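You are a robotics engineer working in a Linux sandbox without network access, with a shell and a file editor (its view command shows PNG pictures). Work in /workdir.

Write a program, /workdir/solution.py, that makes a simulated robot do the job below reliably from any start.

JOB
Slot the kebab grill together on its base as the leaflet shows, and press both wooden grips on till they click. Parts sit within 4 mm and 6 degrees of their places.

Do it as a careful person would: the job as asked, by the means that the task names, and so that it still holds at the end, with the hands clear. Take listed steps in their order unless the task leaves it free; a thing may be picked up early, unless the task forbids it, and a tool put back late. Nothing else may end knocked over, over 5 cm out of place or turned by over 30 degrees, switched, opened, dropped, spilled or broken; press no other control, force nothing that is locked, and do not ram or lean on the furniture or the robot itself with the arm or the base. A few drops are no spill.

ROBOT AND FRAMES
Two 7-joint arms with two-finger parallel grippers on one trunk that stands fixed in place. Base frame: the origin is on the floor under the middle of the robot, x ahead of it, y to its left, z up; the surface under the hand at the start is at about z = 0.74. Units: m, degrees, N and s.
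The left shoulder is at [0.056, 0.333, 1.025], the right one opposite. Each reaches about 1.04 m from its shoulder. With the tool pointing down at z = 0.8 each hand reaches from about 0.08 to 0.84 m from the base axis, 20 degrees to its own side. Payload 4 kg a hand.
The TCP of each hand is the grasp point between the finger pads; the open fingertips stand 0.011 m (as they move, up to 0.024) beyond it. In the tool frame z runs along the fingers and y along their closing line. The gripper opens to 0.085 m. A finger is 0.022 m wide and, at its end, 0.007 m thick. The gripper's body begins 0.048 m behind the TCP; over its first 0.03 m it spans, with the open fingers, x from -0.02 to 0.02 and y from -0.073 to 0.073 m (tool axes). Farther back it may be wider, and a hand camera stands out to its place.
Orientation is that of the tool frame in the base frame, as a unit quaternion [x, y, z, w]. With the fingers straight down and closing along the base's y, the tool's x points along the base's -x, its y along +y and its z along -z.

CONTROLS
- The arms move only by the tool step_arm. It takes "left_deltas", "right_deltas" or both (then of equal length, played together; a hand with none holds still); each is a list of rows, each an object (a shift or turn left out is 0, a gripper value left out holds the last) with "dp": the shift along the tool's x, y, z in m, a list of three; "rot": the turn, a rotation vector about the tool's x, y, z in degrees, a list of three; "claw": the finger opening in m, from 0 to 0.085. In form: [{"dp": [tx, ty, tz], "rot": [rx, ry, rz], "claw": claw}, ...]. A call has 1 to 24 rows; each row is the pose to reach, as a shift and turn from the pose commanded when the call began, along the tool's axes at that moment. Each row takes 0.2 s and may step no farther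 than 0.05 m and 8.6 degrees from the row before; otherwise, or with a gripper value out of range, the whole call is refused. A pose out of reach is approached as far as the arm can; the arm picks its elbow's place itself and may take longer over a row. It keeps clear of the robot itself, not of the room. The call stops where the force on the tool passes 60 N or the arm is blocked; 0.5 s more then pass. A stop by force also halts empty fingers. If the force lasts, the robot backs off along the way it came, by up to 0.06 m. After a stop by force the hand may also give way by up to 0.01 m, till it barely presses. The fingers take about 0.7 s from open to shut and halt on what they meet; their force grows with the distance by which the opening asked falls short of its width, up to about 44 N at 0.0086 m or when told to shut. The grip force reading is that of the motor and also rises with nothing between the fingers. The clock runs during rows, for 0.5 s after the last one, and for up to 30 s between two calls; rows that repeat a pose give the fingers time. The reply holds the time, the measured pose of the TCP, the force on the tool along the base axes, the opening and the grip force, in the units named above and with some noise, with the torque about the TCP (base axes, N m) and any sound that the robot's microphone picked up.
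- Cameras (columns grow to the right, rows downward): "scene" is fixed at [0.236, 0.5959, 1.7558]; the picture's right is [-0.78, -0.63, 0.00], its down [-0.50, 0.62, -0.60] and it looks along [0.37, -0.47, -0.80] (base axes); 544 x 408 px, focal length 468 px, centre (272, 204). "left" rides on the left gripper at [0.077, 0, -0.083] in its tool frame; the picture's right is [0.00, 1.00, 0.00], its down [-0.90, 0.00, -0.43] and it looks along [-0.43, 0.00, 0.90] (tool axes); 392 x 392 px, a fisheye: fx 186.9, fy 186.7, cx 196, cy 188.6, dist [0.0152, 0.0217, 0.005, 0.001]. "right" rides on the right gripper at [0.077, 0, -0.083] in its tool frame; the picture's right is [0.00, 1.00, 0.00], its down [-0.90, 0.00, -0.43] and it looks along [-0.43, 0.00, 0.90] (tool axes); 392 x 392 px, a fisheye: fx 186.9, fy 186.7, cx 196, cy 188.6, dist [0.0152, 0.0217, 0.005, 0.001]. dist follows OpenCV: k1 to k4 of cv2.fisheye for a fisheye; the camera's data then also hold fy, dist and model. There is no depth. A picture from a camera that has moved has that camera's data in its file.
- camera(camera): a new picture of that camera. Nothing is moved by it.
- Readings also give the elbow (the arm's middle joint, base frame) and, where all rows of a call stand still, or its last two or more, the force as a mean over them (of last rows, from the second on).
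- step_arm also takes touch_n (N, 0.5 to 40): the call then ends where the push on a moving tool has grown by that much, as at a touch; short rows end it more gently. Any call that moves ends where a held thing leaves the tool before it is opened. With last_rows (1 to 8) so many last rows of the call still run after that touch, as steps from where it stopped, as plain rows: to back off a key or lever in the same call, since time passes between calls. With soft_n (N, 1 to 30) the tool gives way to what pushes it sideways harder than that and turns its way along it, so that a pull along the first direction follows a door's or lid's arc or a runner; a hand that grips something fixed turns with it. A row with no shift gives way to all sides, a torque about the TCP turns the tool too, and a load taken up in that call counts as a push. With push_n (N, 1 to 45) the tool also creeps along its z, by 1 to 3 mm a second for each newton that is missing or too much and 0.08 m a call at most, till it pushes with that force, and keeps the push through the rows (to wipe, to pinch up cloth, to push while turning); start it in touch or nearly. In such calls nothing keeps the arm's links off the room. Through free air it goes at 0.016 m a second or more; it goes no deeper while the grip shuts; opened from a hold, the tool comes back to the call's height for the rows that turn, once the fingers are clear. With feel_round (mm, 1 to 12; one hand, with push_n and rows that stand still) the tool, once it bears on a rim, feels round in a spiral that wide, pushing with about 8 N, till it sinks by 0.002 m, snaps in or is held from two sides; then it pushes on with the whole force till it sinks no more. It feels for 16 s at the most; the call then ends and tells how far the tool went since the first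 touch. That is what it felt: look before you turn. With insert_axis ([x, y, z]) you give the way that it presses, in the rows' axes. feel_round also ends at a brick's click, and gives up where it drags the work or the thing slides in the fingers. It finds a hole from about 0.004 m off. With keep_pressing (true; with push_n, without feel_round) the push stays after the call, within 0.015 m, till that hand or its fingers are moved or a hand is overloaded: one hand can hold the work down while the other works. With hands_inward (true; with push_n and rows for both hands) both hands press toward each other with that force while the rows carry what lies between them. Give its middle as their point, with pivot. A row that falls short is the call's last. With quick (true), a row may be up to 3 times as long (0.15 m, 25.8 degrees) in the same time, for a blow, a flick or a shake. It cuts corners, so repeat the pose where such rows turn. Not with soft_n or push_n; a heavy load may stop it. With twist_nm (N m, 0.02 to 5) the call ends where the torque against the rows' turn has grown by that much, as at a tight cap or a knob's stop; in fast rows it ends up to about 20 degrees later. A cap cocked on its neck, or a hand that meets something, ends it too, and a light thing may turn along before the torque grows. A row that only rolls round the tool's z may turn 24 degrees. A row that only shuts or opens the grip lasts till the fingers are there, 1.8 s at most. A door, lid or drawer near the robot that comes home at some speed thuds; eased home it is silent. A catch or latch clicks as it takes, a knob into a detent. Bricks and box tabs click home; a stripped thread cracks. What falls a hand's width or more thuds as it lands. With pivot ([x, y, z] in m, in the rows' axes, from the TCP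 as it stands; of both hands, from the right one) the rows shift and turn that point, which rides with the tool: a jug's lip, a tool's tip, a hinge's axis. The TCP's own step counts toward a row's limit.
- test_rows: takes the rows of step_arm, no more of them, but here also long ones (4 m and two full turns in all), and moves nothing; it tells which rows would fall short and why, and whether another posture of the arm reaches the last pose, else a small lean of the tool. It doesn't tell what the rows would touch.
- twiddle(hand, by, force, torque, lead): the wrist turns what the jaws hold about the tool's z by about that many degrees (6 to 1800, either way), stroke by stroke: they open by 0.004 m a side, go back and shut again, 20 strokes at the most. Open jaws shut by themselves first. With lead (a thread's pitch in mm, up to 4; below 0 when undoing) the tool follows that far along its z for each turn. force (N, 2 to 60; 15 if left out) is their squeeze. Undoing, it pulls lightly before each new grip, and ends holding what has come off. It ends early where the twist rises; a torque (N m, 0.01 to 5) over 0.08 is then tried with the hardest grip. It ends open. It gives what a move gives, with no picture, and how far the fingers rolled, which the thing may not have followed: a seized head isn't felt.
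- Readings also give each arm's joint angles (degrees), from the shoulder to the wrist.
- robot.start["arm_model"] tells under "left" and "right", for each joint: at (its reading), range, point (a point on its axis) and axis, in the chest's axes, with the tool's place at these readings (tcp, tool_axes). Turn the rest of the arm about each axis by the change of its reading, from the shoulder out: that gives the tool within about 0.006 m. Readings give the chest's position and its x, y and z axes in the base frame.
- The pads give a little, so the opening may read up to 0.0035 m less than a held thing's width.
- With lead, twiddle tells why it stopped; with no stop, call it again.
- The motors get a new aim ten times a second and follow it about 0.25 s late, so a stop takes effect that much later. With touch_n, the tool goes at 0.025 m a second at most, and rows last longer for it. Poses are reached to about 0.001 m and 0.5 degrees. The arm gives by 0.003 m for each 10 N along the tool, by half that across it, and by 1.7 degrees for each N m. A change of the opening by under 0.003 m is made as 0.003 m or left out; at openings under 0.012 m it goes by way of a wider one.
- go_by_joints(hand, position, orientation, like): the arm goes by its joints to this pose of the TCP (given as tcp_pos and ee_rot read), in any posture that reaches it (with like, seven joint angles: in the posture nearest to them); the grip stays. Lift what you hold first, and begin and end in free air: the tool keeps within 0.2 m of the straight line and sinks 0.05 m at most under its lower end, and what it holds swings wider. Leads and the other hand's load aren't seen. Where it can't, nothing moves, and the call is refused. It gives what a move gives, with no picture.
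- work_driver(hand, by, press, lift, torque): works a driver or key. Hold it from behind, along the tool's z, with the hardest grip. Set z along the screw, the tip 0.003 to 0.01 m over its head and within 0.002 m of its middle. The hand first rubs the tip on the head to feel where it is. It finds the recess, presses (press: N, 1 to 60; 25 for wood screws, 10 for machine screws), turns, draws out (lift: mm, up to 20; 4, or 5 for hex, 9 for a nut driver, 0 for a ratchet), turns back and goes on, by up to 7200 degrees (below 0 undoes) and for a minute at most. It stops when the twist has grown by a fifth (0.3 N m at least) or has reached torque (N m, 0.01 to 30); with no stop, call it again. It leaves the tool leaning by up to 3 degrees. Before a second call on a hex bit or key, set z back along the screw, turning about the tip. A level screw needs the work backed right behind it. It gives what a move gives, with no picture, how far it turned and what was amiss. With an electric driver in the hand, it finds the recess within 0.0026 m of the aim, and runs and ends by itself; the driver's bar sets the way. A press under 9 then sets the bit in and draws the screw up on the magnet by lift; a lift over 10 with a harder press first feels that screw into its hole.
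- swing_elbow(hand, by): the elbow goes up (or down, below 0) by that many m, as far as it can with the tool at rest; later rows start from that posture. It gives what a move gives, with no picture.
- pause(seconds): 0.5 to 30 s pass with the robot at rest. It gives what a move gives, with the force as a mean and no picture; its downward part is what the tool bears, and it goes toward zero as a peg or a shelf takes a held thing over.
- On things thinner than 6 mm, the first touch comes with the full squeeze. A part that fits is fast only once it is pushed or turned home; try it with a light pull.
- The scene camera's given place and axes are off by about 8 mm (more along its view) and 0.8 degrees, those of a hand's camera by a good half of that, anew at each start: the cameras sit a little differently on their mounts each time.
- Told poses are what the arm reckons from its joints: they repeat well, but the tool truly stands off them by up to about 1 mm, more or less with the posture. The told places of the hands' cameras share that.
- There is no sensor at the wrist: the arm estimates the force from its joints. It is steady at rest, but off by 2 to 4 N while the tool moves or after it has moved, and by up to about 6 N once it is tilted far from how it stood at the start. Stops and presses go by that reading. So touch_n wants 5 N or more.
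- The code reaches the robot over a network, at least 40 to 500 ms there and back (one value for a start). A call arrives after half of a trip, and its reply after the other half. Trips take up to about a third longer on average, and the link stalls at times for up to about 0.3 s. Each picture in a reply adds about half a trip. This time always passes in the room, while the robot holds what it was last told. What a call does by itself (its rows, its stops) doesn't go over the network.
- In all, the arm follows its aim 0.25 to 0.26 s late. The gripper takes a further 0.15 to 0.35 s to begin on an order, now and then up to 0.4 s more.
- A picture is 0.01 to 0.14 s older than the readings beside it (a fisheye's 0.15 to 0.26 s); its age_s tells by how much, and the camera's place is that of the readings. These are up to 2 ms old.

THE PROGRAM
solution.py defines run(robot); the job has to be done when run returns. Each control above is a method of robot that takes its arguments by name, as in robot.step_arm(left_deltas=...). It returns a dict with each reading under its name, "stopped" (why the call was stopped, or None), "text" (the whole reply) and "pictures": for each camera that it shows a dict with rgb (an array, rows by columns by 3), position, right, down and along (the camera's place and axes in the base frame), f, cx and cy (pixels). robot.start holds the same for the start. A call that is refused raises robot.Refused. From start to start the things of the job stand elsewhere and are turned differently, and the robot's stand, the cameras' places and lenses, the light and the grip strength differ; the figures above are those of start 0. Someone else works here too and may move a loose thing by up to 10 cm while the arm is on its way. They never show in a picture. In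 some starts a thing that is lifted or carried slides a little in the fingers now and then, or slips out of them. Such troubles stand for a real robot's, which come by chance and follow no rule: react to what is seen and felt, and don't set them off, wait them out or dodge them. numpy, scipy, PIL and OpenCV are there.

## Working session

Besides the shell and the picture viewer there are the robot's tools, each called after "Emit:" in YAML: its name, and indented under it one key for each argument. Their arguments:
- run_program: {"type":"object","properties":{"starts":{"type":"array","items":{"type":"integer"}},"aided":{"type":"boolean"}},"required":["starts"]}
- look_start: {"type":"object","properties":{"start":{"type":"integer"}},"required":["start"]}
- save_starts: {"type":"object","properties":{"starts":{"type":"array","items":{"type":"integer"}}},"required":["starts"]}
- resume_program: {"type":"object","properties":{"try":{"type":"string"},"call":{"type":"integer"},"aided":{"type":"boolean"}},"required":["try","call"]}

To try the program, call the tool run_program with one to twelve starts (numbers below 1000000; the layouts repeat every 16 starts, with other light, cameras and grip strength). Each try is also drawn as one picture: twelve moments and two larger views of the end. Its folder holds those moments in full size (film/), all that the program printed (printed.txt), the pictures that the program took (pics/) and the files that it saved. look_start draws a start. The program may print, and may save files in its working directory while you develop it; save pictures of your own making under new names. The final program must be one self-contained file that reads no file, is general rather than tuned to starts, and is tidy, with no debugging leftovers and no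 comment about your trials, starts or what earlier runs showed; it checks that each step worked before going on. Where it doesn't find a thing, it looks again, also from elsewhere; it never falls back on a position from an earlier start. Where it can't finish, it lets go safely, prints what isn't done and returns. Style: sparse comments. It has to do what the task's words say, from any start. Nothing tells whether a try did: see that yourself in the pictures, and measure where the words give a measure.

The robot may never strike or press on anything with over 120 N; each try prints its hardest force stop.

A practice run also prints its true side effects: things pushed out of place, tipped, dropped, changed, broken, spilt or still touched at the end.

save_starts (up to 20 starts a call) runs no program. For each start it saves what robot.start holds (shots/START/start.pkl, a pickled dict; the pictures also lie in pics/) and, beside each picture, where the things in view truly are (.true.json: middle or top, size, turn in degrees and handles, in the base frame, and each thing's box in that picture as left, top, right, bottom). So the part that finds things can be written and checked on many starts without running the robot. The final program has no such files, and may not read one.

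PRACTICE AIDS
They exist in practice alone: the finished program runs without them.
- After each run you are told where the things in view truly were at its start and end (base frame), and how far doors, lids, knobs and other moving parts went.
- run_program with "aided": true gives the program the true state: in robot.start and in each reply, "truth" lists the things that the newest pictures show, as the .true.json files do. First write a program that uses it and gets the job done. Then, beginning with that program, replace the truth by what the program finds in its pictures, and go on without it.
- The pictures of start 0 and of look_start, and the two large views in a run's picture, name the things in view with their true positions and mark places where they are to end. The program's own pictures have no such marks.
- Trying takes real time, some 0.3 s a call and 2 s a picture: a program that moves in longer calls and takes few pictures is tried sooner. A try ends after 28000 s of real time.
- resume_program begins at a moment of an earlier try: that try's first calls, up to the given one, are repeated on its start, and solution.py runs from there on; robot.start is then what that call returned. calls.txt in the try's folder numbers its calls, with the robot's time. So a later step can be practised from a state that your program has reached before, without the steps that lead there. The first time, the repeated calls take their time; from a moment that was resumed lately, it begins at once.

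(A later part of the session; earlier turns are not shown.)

```bash
cd /workdir; ls; ls dev runs; cat dev/lib1.py; cat dev/a2.py
```

```text
dev
pics
runs
shots
solution.py
start0
v
dev:
a1.py
a2.py
cam.py
e1.py
e2.py
e3.py
fit0.py
l14.npy
lib0.py
lib1.py
m1.py
m2.py
m3.py
m4.py
mont.py
r14.npy
r14.pkl

runs:
002_start12
003_start14
004_start14
005_start14
006_start14
007_start14
007_start5
import numpy as np, pickle, math
from scipy.spatial.transform import Rotation as Rot
import cv2
np.set_printoptions(suppress=True, linewidth=200, precision=4)
R0 = np.diag([-1.0, 1.0, -1.0])
def rz(a): return Rot.from_euler('z', a, degrees=True).as_matrix()
def rv(v): return Rot.from_rotvec(v, degrees=True).as_matrix()
def wrap(a, m=360.0): return (a + m/2) % m - m/2
def down(yaw=0.0, pitch=0.0): return rz(yaw) @ R0 @ rv([0, pitch, 0])
def split(R):
    """R = swing @ rz(yaw) @ R0"""
    z = R[:, 2]; ax = np.cross([0, 0, -1.0], z); s = np.linalg.norm(ax)
    sw = ax/s*math.degrees(math.atan2(s, -z[2])) if s > 1e-9 else np.zeros(3)
    T = rv(-sw) @ R @ R0
    return sw, math.degrees(math.atan2(T[1, 0], T[0, 0]))
SIDE = {'left': 1, 'right': -1}
CAM_P = np.array([0.077, 0, -0.083])
CAM_R = Rot.from_matrix(np.array([[0, 1, 0], [-0.9026, 0, -0.4305], [-0.4305, 0, 0.9026]]).T).as_matrix()
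def look_pose(target, dist, az, el, roll=0):
    a, e = math.radians(az), math.radians(el)
    along = np.array([math.cos(a)*math.cos(e), math.sin(a)*math.cos(e), -math.sin(e)])
    right = np.array([-math.sin(a), math.cos(a), 0])
    R = np.stack([right, np.cross(along, right), along], 1) @ rz(roll) @ CAM_R.T
    return np.asarray(target) - dist*along - R @ CAM_P, R

class Rb:
    def __init__(s, robot):
        s.r = robot; s.last = dict(robot.start); s.shots = []; s.things = {}
        s.upd(robot.start); s.cmd = {h: s.pose(h) for h in SIDE}
    def pose(s, h):
        return np.array(s.last[h+'_tcp_pos']), Rot.from_quat(s.last[h+'_ee_rot']).as_matrix()
    def upd(s, rep):
        s.last = {**s.last, **rep}
        known = ('time', 'left', 'right', 'chest')
        extra = [l for l in rep['text'].split('\n') if not l.startswith(known)]
        if extra and 'time' in rep: print('   *', rep['time'], extra)
        return rep
    def az(s, h, p): return math.degrees(math.atan2(p[1]-0.33*SIDE[h], p[0]-0.06))
    def wrist(s, h, p, R):
        p0, Rn = s.pose(h)
        d = split(R)[1] - split(Rn)[1]
        w0, w1 = p0-0.31*Rn[:, 2], p-0.31*R[:, 2]
        j = s.last[h+'_joint angles'][6] - SIDE[h]*(d - (s.az(h, w1)-s.az(h, w0)))
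        return wrap(j), d - SIDE[h]*(wrap(j)-j)
    def best(s, h, p, yaw, n=2):
        return min((yaw+360/n*k for k in range(n)), key=lambda y: abs(s.wrist(h, np.array(p), down(y))[0]))
    def move(s, h, p, R=None, claw=None, step=0.04, astep=8.0, hold=0, short=False, **kw):
        p0, Rn = s.cmd[h]
        if R is None: R = Rn
        p = np.asarray(p, float)
        (s0, y0), (s1, y1) = split(Rn), split(R)
        dy = wrap(y1-y0) if short else s.wrist(h, p, R)[1]
        if abs(wrap(y1-y0)) < 10: dy = wrap(y1-y0)
        n = max(1, int(math.ceil(max(np.linalg.norm(p-p0)/step, (abs(dy)+np.linalg.norm(s1-s0))/astep))))
        ts = list(np.arange(1, n+1)/n) + [1.0]*hold
        poses = [(p0+(p-p0)*t, rv(s0+(s1-s0)*t) @ rz(y0+dy*t) @ R0) for t in ts]
        pc, Rc = p0, Rn
        for i in range(0, len(poses), 24):
            rows = [{'dp': (Rc.T @ (q-pc)).tolist(), 'rot': Rot.from_matrix(Rc.T @ Q).as_rotvec(degrees=True).tolist()} for q, Q in poses[i:i+24]]
            if claw is not None:
                for r in rows: r['claw'] = claw
            rep = s.upd(s.r.step_arm(**{h+'_deltas': rows}, **kw))
            if rep['stopped']:
                s.cmd[h] = s.pose(h); return rep
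            pc, Rc = poses[i:i+24][-1]
        s.cmd[h] = (pc, Rc)
        if hold:
            e, a = s.err(h, pc, Rc)
            if np.linalg.norm(e) > 2: print('   ! off by', e, a)
            s.cmd[h] = (pc+0.3*e/1000, rv(0.3*a) @ Rc)
        return rep
    def err(s, h, p, R):
        p0, Rn = s.pose(h)
        return (p0-p)*1000, Rot.from_matrix(Rn @ R.T).as_rotvec(degrees=True)
    def exact(s, h, p, R, **kw):
        return s.move(h, p, R, hold=2, **kw)
    def claw(s, h, w):
        rep = s.upd(s.r.step_arm(**{h+'_deltas': [{'claw': w}]}))
        s.say(h, 'claw %.3f' % w)
    def say(s, h, tag):
        L = s.last
        print('%6.1f %s %s' % (L['time'], h, tag), L[h+'_tcp_pos'], 'F', L[h+'_ft_force'], 'T', L[h+'_ft_torque'], 'gap', L[h+'_finger_gap'], L[h+'_grip_force'], 'J', [round(j) for j in L[h+'_joint angles']], 'E', np.round(L[h+'_elbow'], 2))
    def shot(s, cam, tag=''):
        rep = s.upd(s.r.camera(camera=cam))
        d = dict(rep['pictures'][cam]); d['cam'] = cam; d['tag'] = tag; d['truth'] = rep.get('truth')
        d['state'] = {k: v for k, v in s.last.items() if k not in ('arm_model', 'pictures', 'text', 'truth')}
        if cam != 'scene':
            d['tcp'], d['R'] = s.pose(cam); d['gap'] = s.last[cam+'_finger_gap']
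        s.shots.append(d)
        return d
    def save(s, name='shots.pkl'):
        pickle.dump(s.shots, open(name, 'wb'))
def run(robot):
    b = Rb(robot)
    try: work(b)
    finally: b.save()
class Lost(Exception): pass
def work(b):
    Z = np.array([0, 0, 1.0])
    def see(cam, name, near=None, tag=''):
        T = [t for t in b.shot(cam, tag or name)['truth'] if t['name'] == name]
        if near is not None: T.sort(key=lambda t: np.linalg.norm(np.array(t['centre'])-near))
        if not T: print('not seen', name); raise Lost
        print('  truth', tag, name, T[0]['centre'], T[0]['yaw'], T[0]['tilt'])
        return np.array(T[0]['centre']), T[0]['yaw'], T[0]
    def at(p, z): return np.array([p[0], p[1], z])
    def up(h, z=1.05): b.move(h, at(b.cmd[h][0], z))
    def look(h, p, z=1.0, yaw=None):
        q = at(p, z); b.move(h, q, down(b.best(h, q, 90 if yaw is None else yaw)), claw=0.085, hold=2)
    def carry(h, p, R, **kw):
        rep = b.move(h, p, R, **kw)
        if b.last[h+'_finger_gap'] < 0.0012: b.say(h, 'LOST'); raise Lost
    def put(h, p, R, tag, over, touch):
        carry(h, p+over*Z, R, hold=2, step=0.03)
        b.say(h, 'over')
        see(h, tag, p, 'over')
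        carry(h, p-0.003*Z, R, step=0.005, touch_n=touch)
        b.say(h, 'down, short by %.1f' % ((b.pose(h)[0][2]-p[2])*1000))
    def retry(f, h):
        for k in range(2):
            try: return f()
            except Lost:
                b.upd(b.r.pause(seconds=1)); up(h, 1.08); b.claw(h, 0.085)
                print([(t['name'], t['centre'], t['yaw'], t['tilt']) for t in b.shot(h, 'lost')['truth']]); b.shot('scene', 'lost')
    up('left'); up('right')
    b.move('right', [0.45, -0.35, 1.05], down(-90))
    look('left', [0.55, 0.3], 1.05)
    T = b.shot('left')['truth']
    ends = sorted([t['centre'] for t in T if t['name'] == 'grill end plate'])
    sides = sorted([t['centre'] for t in T if t['name'] == 'grill side plate'])
    h = 'left'
    def plate(k, name, c):
        end = k < 2; half = 0.075 if end else 0.04
        look(h, c, 1.02)
        c, yaw, t = see(h, name, c)
        if t['tilt'] > 8: return
        R = down(b.best(h, c, yaw+(90 if end else 0)))
        g = c+(half-0.016)*Z
        b.exact(h, g+0.06*Z, R, claw=0.03); b.exact(h, g, R); b.claw(h, 0.0)
        carry(h, g+0.04*Z, R, step=0.01)
        carry(h, at(g, 1.06 if end else 0.99), R, step=0.03)
        B, by, _ = see(h, 'grill base')
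        sg = 1 if k % 2 == 0 else -1
        tgt = at(B, 0.74)+rz(by) @ ([0.115*sg, 0, 0.012+0.15-0.016] if end else [0, 0.065*sg, 0.012+0.12-0.016])
        R = down(b.best(h, tgt, by+(90 if end else 0)))
        carry(h, at(tgt, 1.06 if end else 0.99), R, step=0.03)
        put(h, tgt, R, name, 0.04 if end else 0.09, 25)
        b.claw(h, 0.025); up(h, 1.03)
        see(h, name, tgt, 'placed')
    for k, (name, c) in enumerate([('grill end plate', e) for e in ends]+[('grill side plate', e) for e in sides]):
        retry(lambda: plate(k, name, c), h)
    b.move('left', [0.4, 0.4, 1.05], down(90))
    h = 'right'
    def flat(name):
        look(h, [0.55, -0.3], 1.05)
        c, yaw, _ = see(h, name)
        look(h, c, 0.95, yaw)
        c, yaw, _ = see(h, name)
        if name == 'wire grid':
            if (rz(yaw) @ [0, 1, 0]) @ (c-[0.06, -0.33, 0]) > 0: yaw += 180
            off = np.array([0, 0.077, 0.0325+0.008]); zz = 0.132-0.0037
        else:
            off = np.array([0, 0, 0.036]); zz = 0.052
        g = at(c, 0.74)+rz(yaw) @ off
        R = down(b.best(h, g, yaw))
        b.exact(h, g+0.06*Z, R, claw=0.04); b.exact(h, g, R); b.claw(h, 0.0)
        carry(h, g+0.04*Z, R, step=0.01)
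        carry(h, at(g, 0.98), R, step=0.03)
        B, by, _ = see(h, 'grill base')
        if name == 'wire grid' and (rz(by) @ [0, 1, 0]) @ (B-[0.06, -0.33, 0]) > 0: by += 180
        tgt = at(B, 0.74+zz)+rz(by) @ off
        R = down(b.best(h, tgt, by))
        carry(h, at(tgt, 0.98), R, step=0.03)
        put(h, tgt, R, name, 0.96-tgt[2], 10)
        b.claw(h, 0.014 if name == 'charcoal plate' else 0.035); up(h, 1.03)
        see(h, name, tgt, 'placed')
    for name in ('charcoal plate', 'wire grid'): retry(lambda: flat(name), h)
    F = np.array([0.55, -0.36, 0.74])
    def grip(sg):
        look(h, [0.5, 0.0], 1.1)
        c = [t['centre'] for t in b.shot(h)['truth'] if t['name'] == 'wooden grip' and t['centre'][2] < 0.8]
        if not c: return
        look(h, c[0], 1.0)
        c, yaw, t = see(h, 'wooden grip', np.array(c[0]))
        if t['tilt'] > 45:
            ty = b.best(h, c, yaw+90); R = down(ty); g = at(c, 0.74+0.027)
            b.move(h, at(g, 1.0), R, claw=0.05); b.exact(h, g, R); b.claw(h, 0)
            carry(h, at(g, 0.97), R, step=0.03)
            R = down(ty+180-yaw)
            carry(h, at(F, 0.97), R, step=0.03); carry(h, at(F, g[2]+0.001), R, step=0.03, hold=1); b.claw(h, 0.085); up(h, 0.88)
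            c, yaw, t = see(h, 'wooden grip', F)
            u = rz(yaw) @ [1, 0, 0]; R = down(yaw, 55)
            if R[:, 2] @ u > 0: R = down(yaw, -55)
            g = c+0.007*Z+0.006*u
            b.move(h, g-0.07*R[:, 2]+0.02*Z, R); b.shot(h, 'tilt'); b.exact(h, g, R); b.say(h, 'tilted'); b.shot('scene', 'tilt'); b.claw(h, 0.06)
            Q = rv(90*np.cross(u, Z)); g2 = at(c, 0.74+0.013+0.001)+Q @ (g-c)
            carry(h, g+0.03*Z, R); carry(h, g2+0.03*Z, Q @ R, astep=6); carry(h, g2, Q @ R, step=0.01, hold=1); b.say(h, 'stood'); b.shot('scene', 'stood')
            b.claw(h, 0.085); b.move(h, g2-0.04*(Q @ R)[:, 2]+0.02*Z); look(h, c, 0.88, 180)
            c, yaw, t = see(h, 'wooden grip', c)
        R = down(b.best(h, c, yaw+90)); g = at(c, 0.74+0.028)
        b.move(h, at(g, 0.85), R, claw=0.05); b.exact(h, g, R); b.claw(h, 0)
        carry(h, at(g, 0.98), R, step=0.03)
        B, by, _ = see(h, 'grill base')
        tgt = at(B, 0.74)+rz(by) @ [0.115*sg, 0, 0.162+0.028]
        R = down(b.best(h, tgt, by+90))
        carry(h, at(tgt, 0.98), R, step=0.03, hold=2)
        E, _, _ = see(h, 'grill end plate', tgt, 'tongue')
        tgt[:2] += 2*(E[:2]-tgt[:2])
        carry(h, tgt+0.006*Z, R, hold=2); see(h, 'wooden grip', tgt, 'over')
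        for k in range(1, 13):
            rep = b.move(h, tgt+(0.004-0.003*k)*Z, R, step=0.0015, touch_n=25); b.say(h, 'press %d' % k)
            if rep['stopped'] or b.last[h+'_ft_force'][2] > 45: break
        see(h, 'wooden grip', tgt, 'pressed')
        b.claw(h, 0.05); up(h, 0.96); b.claw(h, 0)
        see(h, 'wooden grip', tgt, 'free')
        b.move(h, at(tgt, 0.93), R, touch_n=8); b.say(h, 'touch')
        b.upd(b.r.step_arm(right_deltas=[{}]*15, push_n=45)); b.say(h, 'push'); b.cmd[h] = b.pose(h)
        up(h, 1.0); see(h, 'wooden grip', tgt, 'done')
    for sg in (1, -1): retry(lambda: grip(sg), h)
    up(h, 1.1); b.shot('scene')
```

```bash
cd /workdir; cat dev/cam.py; cat dev/fit0.py; cat dev/mont.py
```

```text
import numpy as np, cv2
from scipy.spatial.transform import Rotation as Rot
class View:
    def __init__(s, d, corr=None):
        s.d = d; s.rgb = d['rgb']
        s.p0 = np.array(d['position'], float)
        R = np.stack([d['right'], d['down'], d['along']], 1)
        u, _, vt = np.linalg.svd(R); s.R0 = u @ vt
        s.set(np.zeros(6) if corr is None else corr)
    def set(s, c):
        s.p = s.p0 + s.R0 @ c[:3]; s.R = s.R0 @ cv2.Rodrigues(np.array(c[3:6], float))[0]
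    def proj(s, P):
        d = s.d
        Q = (np.asarray(P) - s.p) @ s.R
        if 'dist' in d:
            r = np.hypot(Q[..., 0], Q[..., 1]) + 1e-12
            th = np.arctan2(r, Q[..., 2]); k = d['dist']; t2 = th*th
            td = th*(1 + t2*(k[0] + t2*(k[1] + t2*(k[2] + t2*k[3]))))/r
            return np.stack([d['f']*Q[..., 0]*td + d['cx'] - OFF, d['fy']*Q[..., 1]*td + d['cy'] - OFF], -1)
        return np.stack([d['f']*Q[..., 0]/Q[..., 2] + d['cx'] - OFF, d['f']*Q[..., 1]/Q[..., 2] + d['cy'] - OFF], -1)
    def ray(s, uv):
        d = s.d; uv = np.asarray(uv, float) + OFF
        x = (uv[..., 0]-d['cx'])/d['f']; y = (uv[..., 1]-d['cy'])/d.get('fy', d['f'])
        if 'dist' in d:
            td = np.hypot(x, y) + 1e-12; th = td.copy(); k = d['dist']
            for _ in range(10):
                t2 = th*th
                th = th - (th*(1 + t2*(k[0] + t2*(k[1] + t2*(k[2] + t2*k[3])))) - td)/(1 + t2*(3*k[0] + t2*(5*k[1] + t2*(7*k[2] + 9*t2*k[3]))))
            v = np.stack([x/td*np.sin(th), y/td*np.sin(th), np.cos(th)], -1)
        else:
            v = np.stack([x, y, np.ones_like(x)], -1); v /= np.linalg.norm(v, axis=-1, keepdims=True)
        return v @ s.R.T
    def rect(s, o, ex, ey, xr, yr, res):
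        xs = np.arange(xr[0], xr[1], res) + res/2; ys = np.arange(yr[1], yr[0], -res) - res/2
        X, Y = np.meshgrid(xs, ys)
        uv = s.proj(np.asarray(o) + X[..., None]*np.asarray(ex) + Y[..., None]*np.asarray(ey)).astype(np.float32)
        return cv2.remap(s.rgb, uv[..., 0], uv[..., 1], cv2.INTER_CUBIC)
OFF = 0.5
def gridded(im, xr, yr, res, step=0.01, g=1.0):
    im = np.ascontiguousarray((255*(im[:, :, ::-1]/255.)**g).astype(np.uint8))
    ov = im.copy()
    for k in range(int(np.ceil(xr[0]/step)), int(xr[1]/step)+1):
        u = int(round((k*step-xr[0])/res-0.5)); cv2.line(ov, (u, 0), (u, im.shape[0]), (0, 255, 0), 1)
        cv2.putText(im, '%d' % round(k*step*1000), (u+2, 12), 0, 0.4, (255, 0, 0), 1); cv2.putText(ov, '%d' % round(k*step*1000), (u+2, 12), 0, 0.4, (255, 0, 0), 1)
    for k in range(int(np.ceil(yr[0]/step)), int(yr[1]/step)+1):
        v = int(round((yr[1]-k*step)/res-0.5)); cv2.line(ov, (0, v), (im.shape[1], v), (0, 255, 0), 1)
        cv2.putText(im, '%d' % round(k*step*1000), (2, v-2), 0, 0.4, (255, 0, 0), 1); cv2.putText(ov, '%d' % round(k*step*1000), (2, v-2), 0, 0.4, (255, 0, 0), 1)
    return cv2.addWeighted(im, 0.75, ov, 0.25, 0)
import numpy as np, cv2
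from scipy.optimize import least_squares
from scipy.ndimage import map_coordinates
from cam import *
def prism(poly, t0, t1, axis):
    """poly (n,2) extruded along axis from t0 to t1; returns list of faces (arrays k,3)"""
    poly = np.asarray(poly, float)
    def lift(p, t): return np.insert(p, axis, t, axis=1)
    a, b = lift(poly, t0), lift(poly, t1)
    area = np.sum(poly[:, 0]*np.roll(poly[:, 1], -1) - poly[:, 1]*np.roll(poly[:, 0], -1))
    sgn = np.sign(area)*(1 if axis != 1 else -1)
    n = len(poly); e = np.zeros(3); e[axis] = 1
    faces = [(a, -e), (b, e)]; edges = []; ns = []
    for i in range(n):
        j = (i+1) % n
        nn = np.cross(a[j]-a[i], e)*sgn; nn /= np.linalg.norm(nn)+1e-15; ns.append(nn)
        faces.append((np.array([a[i], a[j], b[j], b[i]]), nn))
    for i in range(n):
        j = (i+1) % n
        edges += [(a[i], a[j], -e, ns[i]), (b[i], b[j], e, ns[i]), (a[i], b[i], ns[i-1], ns[i])]
    return faces, edges
def box(x0, x1, y0, y1, z0, z1): return prism([(x0, y0), (x1, y0), (x1, y1), (x0, y1)], z0, z1, 2)
def join(*ms): return sum([m[0] for m in ms], []), sum([m[1] for m in ms], [])
def xf(m, R, t):
    return [(f@R.T+t, R@n) for f, n in m[0]], [(R@a+t, R@b+t, R@n1, R@n2) for a, b, n1, n2 in m[1]]
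def rz(deg): return Rot.from_euler('z', deg, degrees=True).as_matrix()
def hidden(c, P, faces, eps=0.0006):
    D = P-c; L = np.linalg.norm(D, axis=1); out = np.zeros(len(P), bool)
    for f, n in faces:
        h = (f[0]-c)@n
        if h >= 0: continue
        dn = D@n
        with np.errstate(divide='ignore', invalid='ignore'): t = h/dn
        k = np.nonzero((dn < 0) & (t*L < L-eps) & ~out)[0]
        if not len(k): continue
        ax = [i for i in range(3) if i != np.argmax(abs(n))]
        q = (c+t[k, None]*D[k])[:, ax]; a = f[:, ax]; b = np.roll(a, -1, 0)
        with np.errstate(divide='ignore', invalid='ignore'):
            cr = ((a[:, 1] > q[:, 1:]) != (b[:, 1] > q[:, 1:])) & (q[:, :1] < (b[:, 0]-a[:, 0])*(q[:, 1:]-a[:, 1])/(b[:, 1]-a[:, 1])+a[:, 0])
        out[k] = cr.sum(1) % 2 == 1
    return out
def samples(v, m, occ, spacing=3.0, crease=False):
    A, B, N1, N2 = [np.array(x) for x in zip(*m[1])]
    M = (A+B)/2 - v.p
    f1, f2 = (M*N1).sum(1) < 0, (M*N2).sum(1) < 0
    ok = (f1 | f2) if crease else (f1 != f2)
    ln = np.linalg.norm(v.proj(A)-v.proj(B), axis=1)
    idx, ts = [], []
    for i in np.nonzero(ok)[0]:
        n = int(min(ln[i], 400)/spacing+0.3)
        idx += [i]*n; ts += list((np.arange(n)+0.5)/max(n, 1))
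    idx = np.array(idx, int); ts = np.array(ts)
    P = A[idx]+ts[:, None]*(B-A)[idx]
    vis = ~hidden(v.p, P, occ)
    idx, ts, P = idx[vis], ts[vis], P[vis]
    uv = v.proj(P); T = (B-A)[idx]; T /= np.linalg.norm(T, axis=1, keepdims=True)
    d = v.proj(P+1e-4*T)-uv; d /= np.linalg.norm(d, axis=1, keepdims=True)+1e-15
    nrm = np.stack([-d[:, 1], d[:, 0]], 1)
    o = v.proj(P+1e-4*(N1+N2)[idx])-uv
    nrm *= np.sign((o*nrm).sum(1))[:, None]
    return idx, ts, uv, nrm, (f1 != f2)[idx]
def gripper_mask():
    m = np.zeros((392, 392), np.uint8)
    L = np.array([(0, 305), (42, 257), (85, 245), (105, 208), (140, 208), (148, 245), (128, 305), (135, 305), (196, 300), (196, 392), (0, 392)])
    cv2.fillPoly(m, [L, np.array([(392-x, y) for x, y in L])], 1)
    yy, xx = np.mgrid[:392, :392]
    m[np.hypot(xx-196, yy-188.6) > 205] = 1
    m[:4] = m[-4:] = 1; m[:, :4] = m[:, -4:] = 1
    return m > 0
GM = gripper_mask()
def search(v, uv, nrm, r, pol=0):
    if not hasattr(v, 'f'): v.f = cv2.GaussianBlur(v.rgb.astype(np.float32), (0, 0), 0.6)
    s = np.arange(-r-1, r+1.01, 0.25)
    tg = np.stack([-nrm[:, 1], nrm[:, 0]], 1)
    pr = 0
    for o in (-1, 0, 1):
        q = (uv[:, None]+s[None, :, None]*nrm[:, None]+o*tg[:, None]).astype(np.float32)
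        pr = pr + cv2.remap(v.f, q[..., 0], q[..., 1], cv2.INTER_CUBIC)/3
    g = pr[:, 4:]-pr[:, :-4]; s = s[2:-2]
    g = np.linalg.norm(g, axis=2)/1.73*(1 if pol == 0 else np.sign(g.sum(2))*pol > 0)
    k = np.argmax(g*np.exp(-0.5*(s/r)**2), 1); i = np.arange(len(k))
    for _ in range(3):
        k = np.clip(k, 1, len(s)-2); k = k + (g[i, k+1] > g[i, k]) - (g[i, k-1] > g[i, k])
    ok = (k > 0) & (k < len(s)-1); k = np.clip(k, 1, len(s)-2)
    a, b, c = g[i, k-1], g[i, k], g[i, k+1]
    off = s[k]+0.25*np.clip(0.5*(a-c)/np.minimum(a-2*b+c, -1e-6), -1, 1)
    return off, b*ok
def fit(views, build, x0, sig, rs=(10, 6, 4, 2, 2), thr=6, pol=0, crease=False, camidx=None, verbose=True):
    """build(x)->(model, occluder faces). camera correction = x[camidx[cam]]"""
    x = np.array(x0, float); sig = np.array(sig, float); x0 = x.copy()
    def setcam(x):
        for v in views:
            if camidx: v.set(x[camidx[v.d['cam']]])
    for r in rs:
        setcam(x); m, occ = build(x); obs = []
        for v in views:
            idx, ts, uv, nrm, sil = samples(v, m, occ, crease=crease)
            u = np.clip(np.round(uv).astype(int), 0, 391); ok = ~GM[u[:, 1], u[:, 0]]
            idx, ts, uv, nrm = idx[ok], ts[ok], uv[ok], nrm[ok]
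            if not len(idx): obs.append(None); continue
            off, g = search(v, uv, nrm, r, pol); ok = g > thr
            obs.append((idx[ok], ts[ok], (uv+off[:, None]*nrm)[ok], nrm[ok], np.minimum(g[ok]/20, 1)))
        sc = max(r/6, 0.3)
        def raw(x):
            setcam(x); m, _ = build(x); A = np.array([e[0] for e in m[1]]); B = np.array([e[1] for e in m[1]])
            return [((v.proj(A[o[0]]+o[1][:, None]*(B-A)[o[0]])-o[2])*o[3]).sum(1) for v, o in zip(views, obs) if o is not None]
        W = np.concatenate([o[4] for o in obs if o is not None])
        for it in range(4):
            e = np.concatenate(raw(x))
            J = np.stack([(np.concatenate(raw(x+np.eye(len(x))[i]*sig[i]*0.01))-e)/0.01 for i in range(len(x))], 1)
            w = W/(1+(e/sc)**2)/0.5**2
            H = J.T@(J*w[:, None])+np.eye(len(x))
            x = x - sig*np.linalg.solve(H, J.T@(w*e)+(x-x0)/sig)
        if verbose and r == rs[-1]: print(r, len(e), 'med', [round(float(np.median(abs(q))), 2) for q in raw(x)])
    setcam(x)
    return x, sig*np.sqrt(np.diag(np.linalg.inv(H)))
def draw(v, m, occ, s=3, g=0.7, crease=True):
    im = cv2.resize((255*(v.rgb[:, :, ::-1]/255.)**g).astype(np.uint8), None, fx=s, fy=s, interpolation=cv2.INTER_CUBIC)
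    idx, ts, uv, nrm, sil = samples(v, m, occ, 1.5, crease)
    for p, q in zip(uv, sil):
        u = np.round((p+0.5)*s-0.5).astype(int)
        if 0 <= u[0] < im.shape[1] and 0 <= u[1] < im.shape[0]: im[u[1], u[0]] = (0, 255, 0) if q else (255, 255, 0)
    return im
import sys, cv2, numpy as np, pickle
def montage(ims, cols, scale=1.0):
    h = max(i.shape[0] for i in ims); w = max(i.shape[1] for i in ims)
    ims = [cv2.copyMakeBorder(i, 0, h-i.shape[0], 0, w-i.shape[1], cv2.BORDER_CONSTANT) for i in ims]
    while len(ims) % cols: ims.append(np.zeros_like(ims[0]))
    m = np.vstack([np.hstack(ims[i:i+cols]) for i in range(0, len(ims), cols)])
    return cv2.resize(m, None, fx=scale, fy=scale, interpolation=cv2.INTER_CUBIC) if scale != 1 else m
if __name__ == '__main__':
    S = pickle.load(open(sys.argv[1], 'rb'))
    idx = eval(sys.argv[2]); cols = int(sys.argv[3]); sc = float(sys.argv[4])
    g = float(sys.argv[5]) if len(sys.argv) > 5 else 1
    ims = [(255*(S[i]['rgb'][:, :, ::-1]/255.)**g).astype(np.uint8) for i in idx]
    cv2.imwrite('/workdir/v/m.png', montage(ims, cols, sc))
```

```bash
cd /workdir; ls shots/0 shots/0/pics start0/pics; python3 -c "
import pickle
d=pickle.load(open('shots/0/start.pkl','rb'))
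print(d.keys())
import pprint
pprint.pprint(d['arm_model'],width=200)
print(d['text'])
"; cat shots/0/pics/*scene*.true.json | head -c 3000
```

```text
shots/0:
pics
start.pkl

shots/0/pics:
000_left.json
000_left.png
000_left.true.json
000_right.json
000_right.png
000_right.true.json
000_scene.json
000_scene.png
000_scene.true.json

start0/pics:
000_left.json
000_left.png
000_right.json
000_right.png
000_scene.json
000_scene.png
dict_keys(['stopped', 'text', 'time', 'left_tcp_pos', 'left_ee_rot', 'left_ft_force', 'left_ft_torque', 'left_finger_gap', 'left_grip_force', 'left_joint angles', 'left_elbow', 'right_tcp_pos', 'right_ee_rot', 'right_ft_force', 'right_ft_torque', 'right_finger_gap', 'right_grip_force', 'right_joint angles', 'right_elbow', 'chest position', 'chest axes', 'pictures', 'arm_model'])
{'left': {'at': [-54.86, 9.64, -7.39, 108.02, 1.55, 62.3, -133.29],
          'axis': [[0.0, 0.0, -1.0], [-0.8177, 0.5756, 0.0], [0.0964, 0.1369, 0.9859], [-0.738, 0.6745, -0.0215], [0.6053, 0.6475, -0.4629], [-0.7296, 0.6838, 0.0025], [-0.0004, 0.0033, -1.0]],
          'point': [[0.06, 0.33, -0.1284], [0.0556, 0.3331, 0.0], [0.0707, 0.3656, 0.2074], [0.0956, 0.3901, 0.415], [0.2265, 0.5207, 0.3186], [0.2908, 0.5892, 0.2696], [0.2908, 0.5896, 0.1021]],
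          'range': [[-175.0, 175.0], [-126.0, 126.0], [-175.0, 175.0], [2.0, 145.0], [-175.0, 175.0], [-117.0, 117.0], [-175.0, 175.0]],
          'slides': [False, False, False, False, False, False, False],
          'tcp': [0.2908, 0.5901, -0.0399],
          'tool_axes': [[-1.0, -0.0025, 0.0004], [-0.0025, 1.0, 0.0033], [-0.0004, 0.0033, -1.0]]},
 'right': {'at': [1.19, 32.14, -35.42, 76.83, 18.51, 76.74, 143.46],
           'axis': [[0.0, 0.0, 1.0], [-0.0208, 0.9998, 0.0], [-0.5319, -0.0111, -0.8467], [-0.5075, 0.8046, 0.3083], [-0.7812, -0.5806, 0.2292], [-0.5967, 0.8025, -0.0007], [-0.0005, 0.0005, 1.0]],
           'point': [[0.06, -0.33, -0.1284],
                     [0.0601, -0.3354, 0.0],
                     [0.1722, -0.3394, 0.1781],
                     [0.2808, -0.332, 0.3582],
                     [0.4404, -0.2058, 0.3124],
                     [0.5231, -0.1442, 0.2881],
                     [0.523, -0.1441, 0.1207]],
           'range': [[-175.0, 175.0], [-126.0, 126.0], [-175.0, 175.0], [2.0, 145.0], [-175.0, 175.0], [-117.0, 117.0], [-175.0, 175.0]],
           'slides': [False, False, False, False, False, False, False],
           'tcp': [0.5231, -0.1442, -0.0214],
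           'tool_axes': [[-1.0, -0.0016, -0.0005], [-0.0016, 1.0, -0.0005], [0.0005, -0.0005, -1.0]]}}
time: 0.0
left_tcp_pos: [0.2909, 0.59, 0.9848]
left_ee_rot: [-0.001, 1.0, 0.002, 0.0]
left_ft_force: [0.0, 0.0, 0.0]
left_ft_torque: [0.0, 0.0, 0.0]
left_finger_gap: 0.0853
left_grip_force: 0.0
left_joint angles: [-54.9, 9.6, -7.4, 108.0, 1.6, 62.3, -133.3]
left_elbow: [0.0961, 0.3903, 1.44]
right_tcp_pos: [0.5229, -0.1443, 1.0035]
right_ee_rot: [-0.001, 1.0, 0.0, 0.0]
right_ft_force: [0.0, 0.0, 0.0]
right_ft_torque: [0.0, 0.0, 0.0]
right_finger_gap: 0.0853
right_grip_force: 0.2
right_joint angles: [1.2, 32.1, -35.4, 76.8, 18.5, 76.7, 143.5]
right_elbow: [0.281, -0.3319, 1.3828]
chest position: [-0.0, -0.0001, 1.0249]
chest axes: [[1.0, -0.0002, 0.0], [0.0002, 1.0, 0.0], [0.0, 0.0, 1.0]]
{"time_s": 0.0, "things": [{"name": "grill base", "centre": [0.721, 0.007, 0.758], "size": [0.3, 0.18, 0.036], "yaw": 177.0, "tilt": 0, "foot_top_z": [0.74, 0.776], "box": [207, 159, 334, 263]}, {"name": "grill end plate", "centre": [0.682, 0.34, 0.827], "size": [0.022, 0.172, 0.15], "yaw": 0.0, "tilt": 0, "foot_top_z": [0.752, 0.902], "box": [156, 255, 218, 331]}, {"name": "grill end plate", "centre": [0.746, 0.34, 0.827], "size": [0.022, 0.172, 0.15], "yaw": 0.0, "tilt": 0, "foot_top_z": [0.752, 0.902], "box": [135, 240, 199, 314]}, {"name": "grill side plate", "centre": [0.554, 0.34, 0.792], "size": [0.28, 0.003, 0.08], "yaw": -90.0, "tilt": 0, "foot_top_z": [0.752, 0.832], "box": [183, 278, 273, 387]}, {"name": "grill side plate", "centre": [0.618, 0.34, 0.792], "size": [0.28, 0.003, 0.08], "yaw": -90.0, "tilt": 0, "foot_top_z": [0.752, 0.832], "box": [160, 263, 252, 367]}, {"name": "charcoal plate", "centre": [0.571, -0.324, 0.761], "size": [0.222, 0.12, 0.042], "yaw": 73.0, "tilt":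 0, "foot_top_z": [0.74, 0.782], "box": [338, 141, 422, 197]}, {"name": "wire grid", "centre": [0.78, -0.256, 0.759], "size": [0.216, 0.166, 0.039], "yaw": 90.0, "tilt": 0, "foot_top_z": [0.74, 0.779], "box": [268, 118, 349, 180]}, {"name": "wooden grip", "centre": [0.494, 0.004, 0.751], "size": [0.022, 0.076, 0.026], "yaw": 159.0, "tilt": 90, "foot_top_z": [0.74, 0.762], "box": [324, 242, 355, 265]}, {"name": "wooden grip", "centre": [0.505, -0.113, 0.751], "size": [0.022, 0.076, 0.026], "yaw": 96.0, "tilt": 90, "foot_top_z": [0.74, 0.762], "box": [346, 210, 376, 233]}]}
```

View /workdir/start0/pics/000_scene.png

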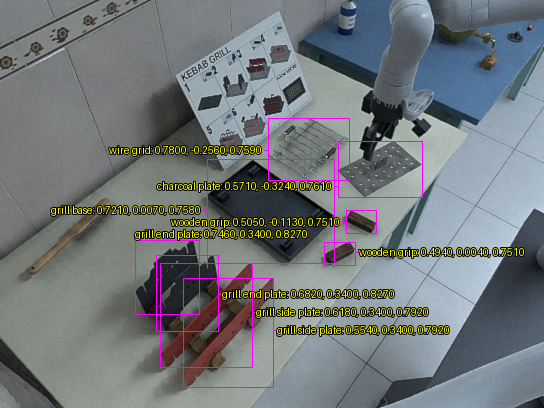

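View /workdir/runs/007_start5/film.png

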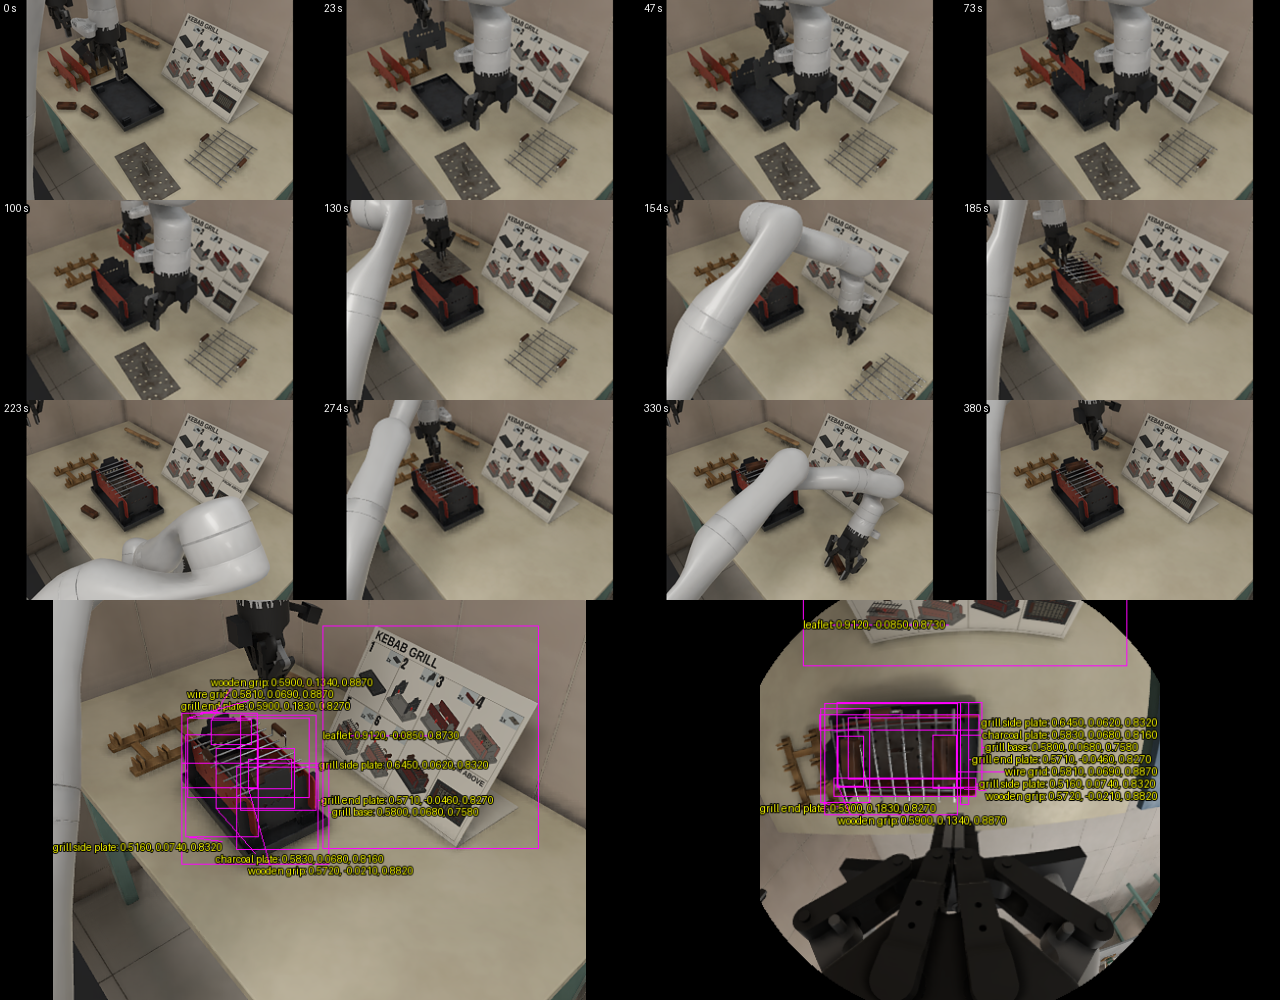

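Emit:
save_starts:
  starts: [16,17,18,19,20,21,22,23,24,25,26,27,28,29,30,31]

```text
shots/16: start.pkl, pics/000_scene.true.json, pics/000_right.true.json, pics/000_left.true.json
shots/17: start.pkl, pics/000_scene.true.json, pics/000_right.true.json, pics/000_left.true.json
shots/18: start.pkl, pics/000_scene.true.json, pics/000_right.true.json, pics/000_left.true.json
shots/19: start.pkl, pics/000_scene.true.json, pics/000_right.true.json, pics/000_left.true.json
shots/20: start.pkl, pics/000_scene.true.json, pics/000_right.true.json, pics/000_left.true.json
shots/21: start.pkl, pics/000_scene.true.json, pics/000_right.true.json, pics/000_left.true.json
shots/22: start.pkl, pics/000_scene.true.json, pics/000_right.true.json, pics/000_left.true.json
shots/23: start.pkl, pics/000_scene.true.json, pics/000_right.true.json, pics/000_left.true.json
shots/24: start.pkl, pics/000_scene.true.json, pics/000_right.true.json, pics/000_left.true.json
shots/25: start.pkl, pics/000_scene.true.json, pics/000_right.true.json, pics/000_left.true.json
shots/26: start.pkl, pics/000_scene.true.json, pics/000_right.true.json, pics/000_left.true.json
shots/27: start.pkl, pics/000_scene.true.json, pics/000_right.true.json, pics/000_left.true.json
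shots/28: start.pkl, pics/000_scene.true.json, pics/000_right.true.json, pics/000_left.true.json
shots/29: start.pkl, pics/000_scene.true.json, pics/000_right.true.json, pics/000_left.true.json
shots/30: start.pkl, pics/000_scene.true.json, pics/000_right.true.json, pics/000_left.true.json
shots/31: start.pkl, pics/000_scene.true.json, pics/000_right.true.json, pics/000_left.true.json
```

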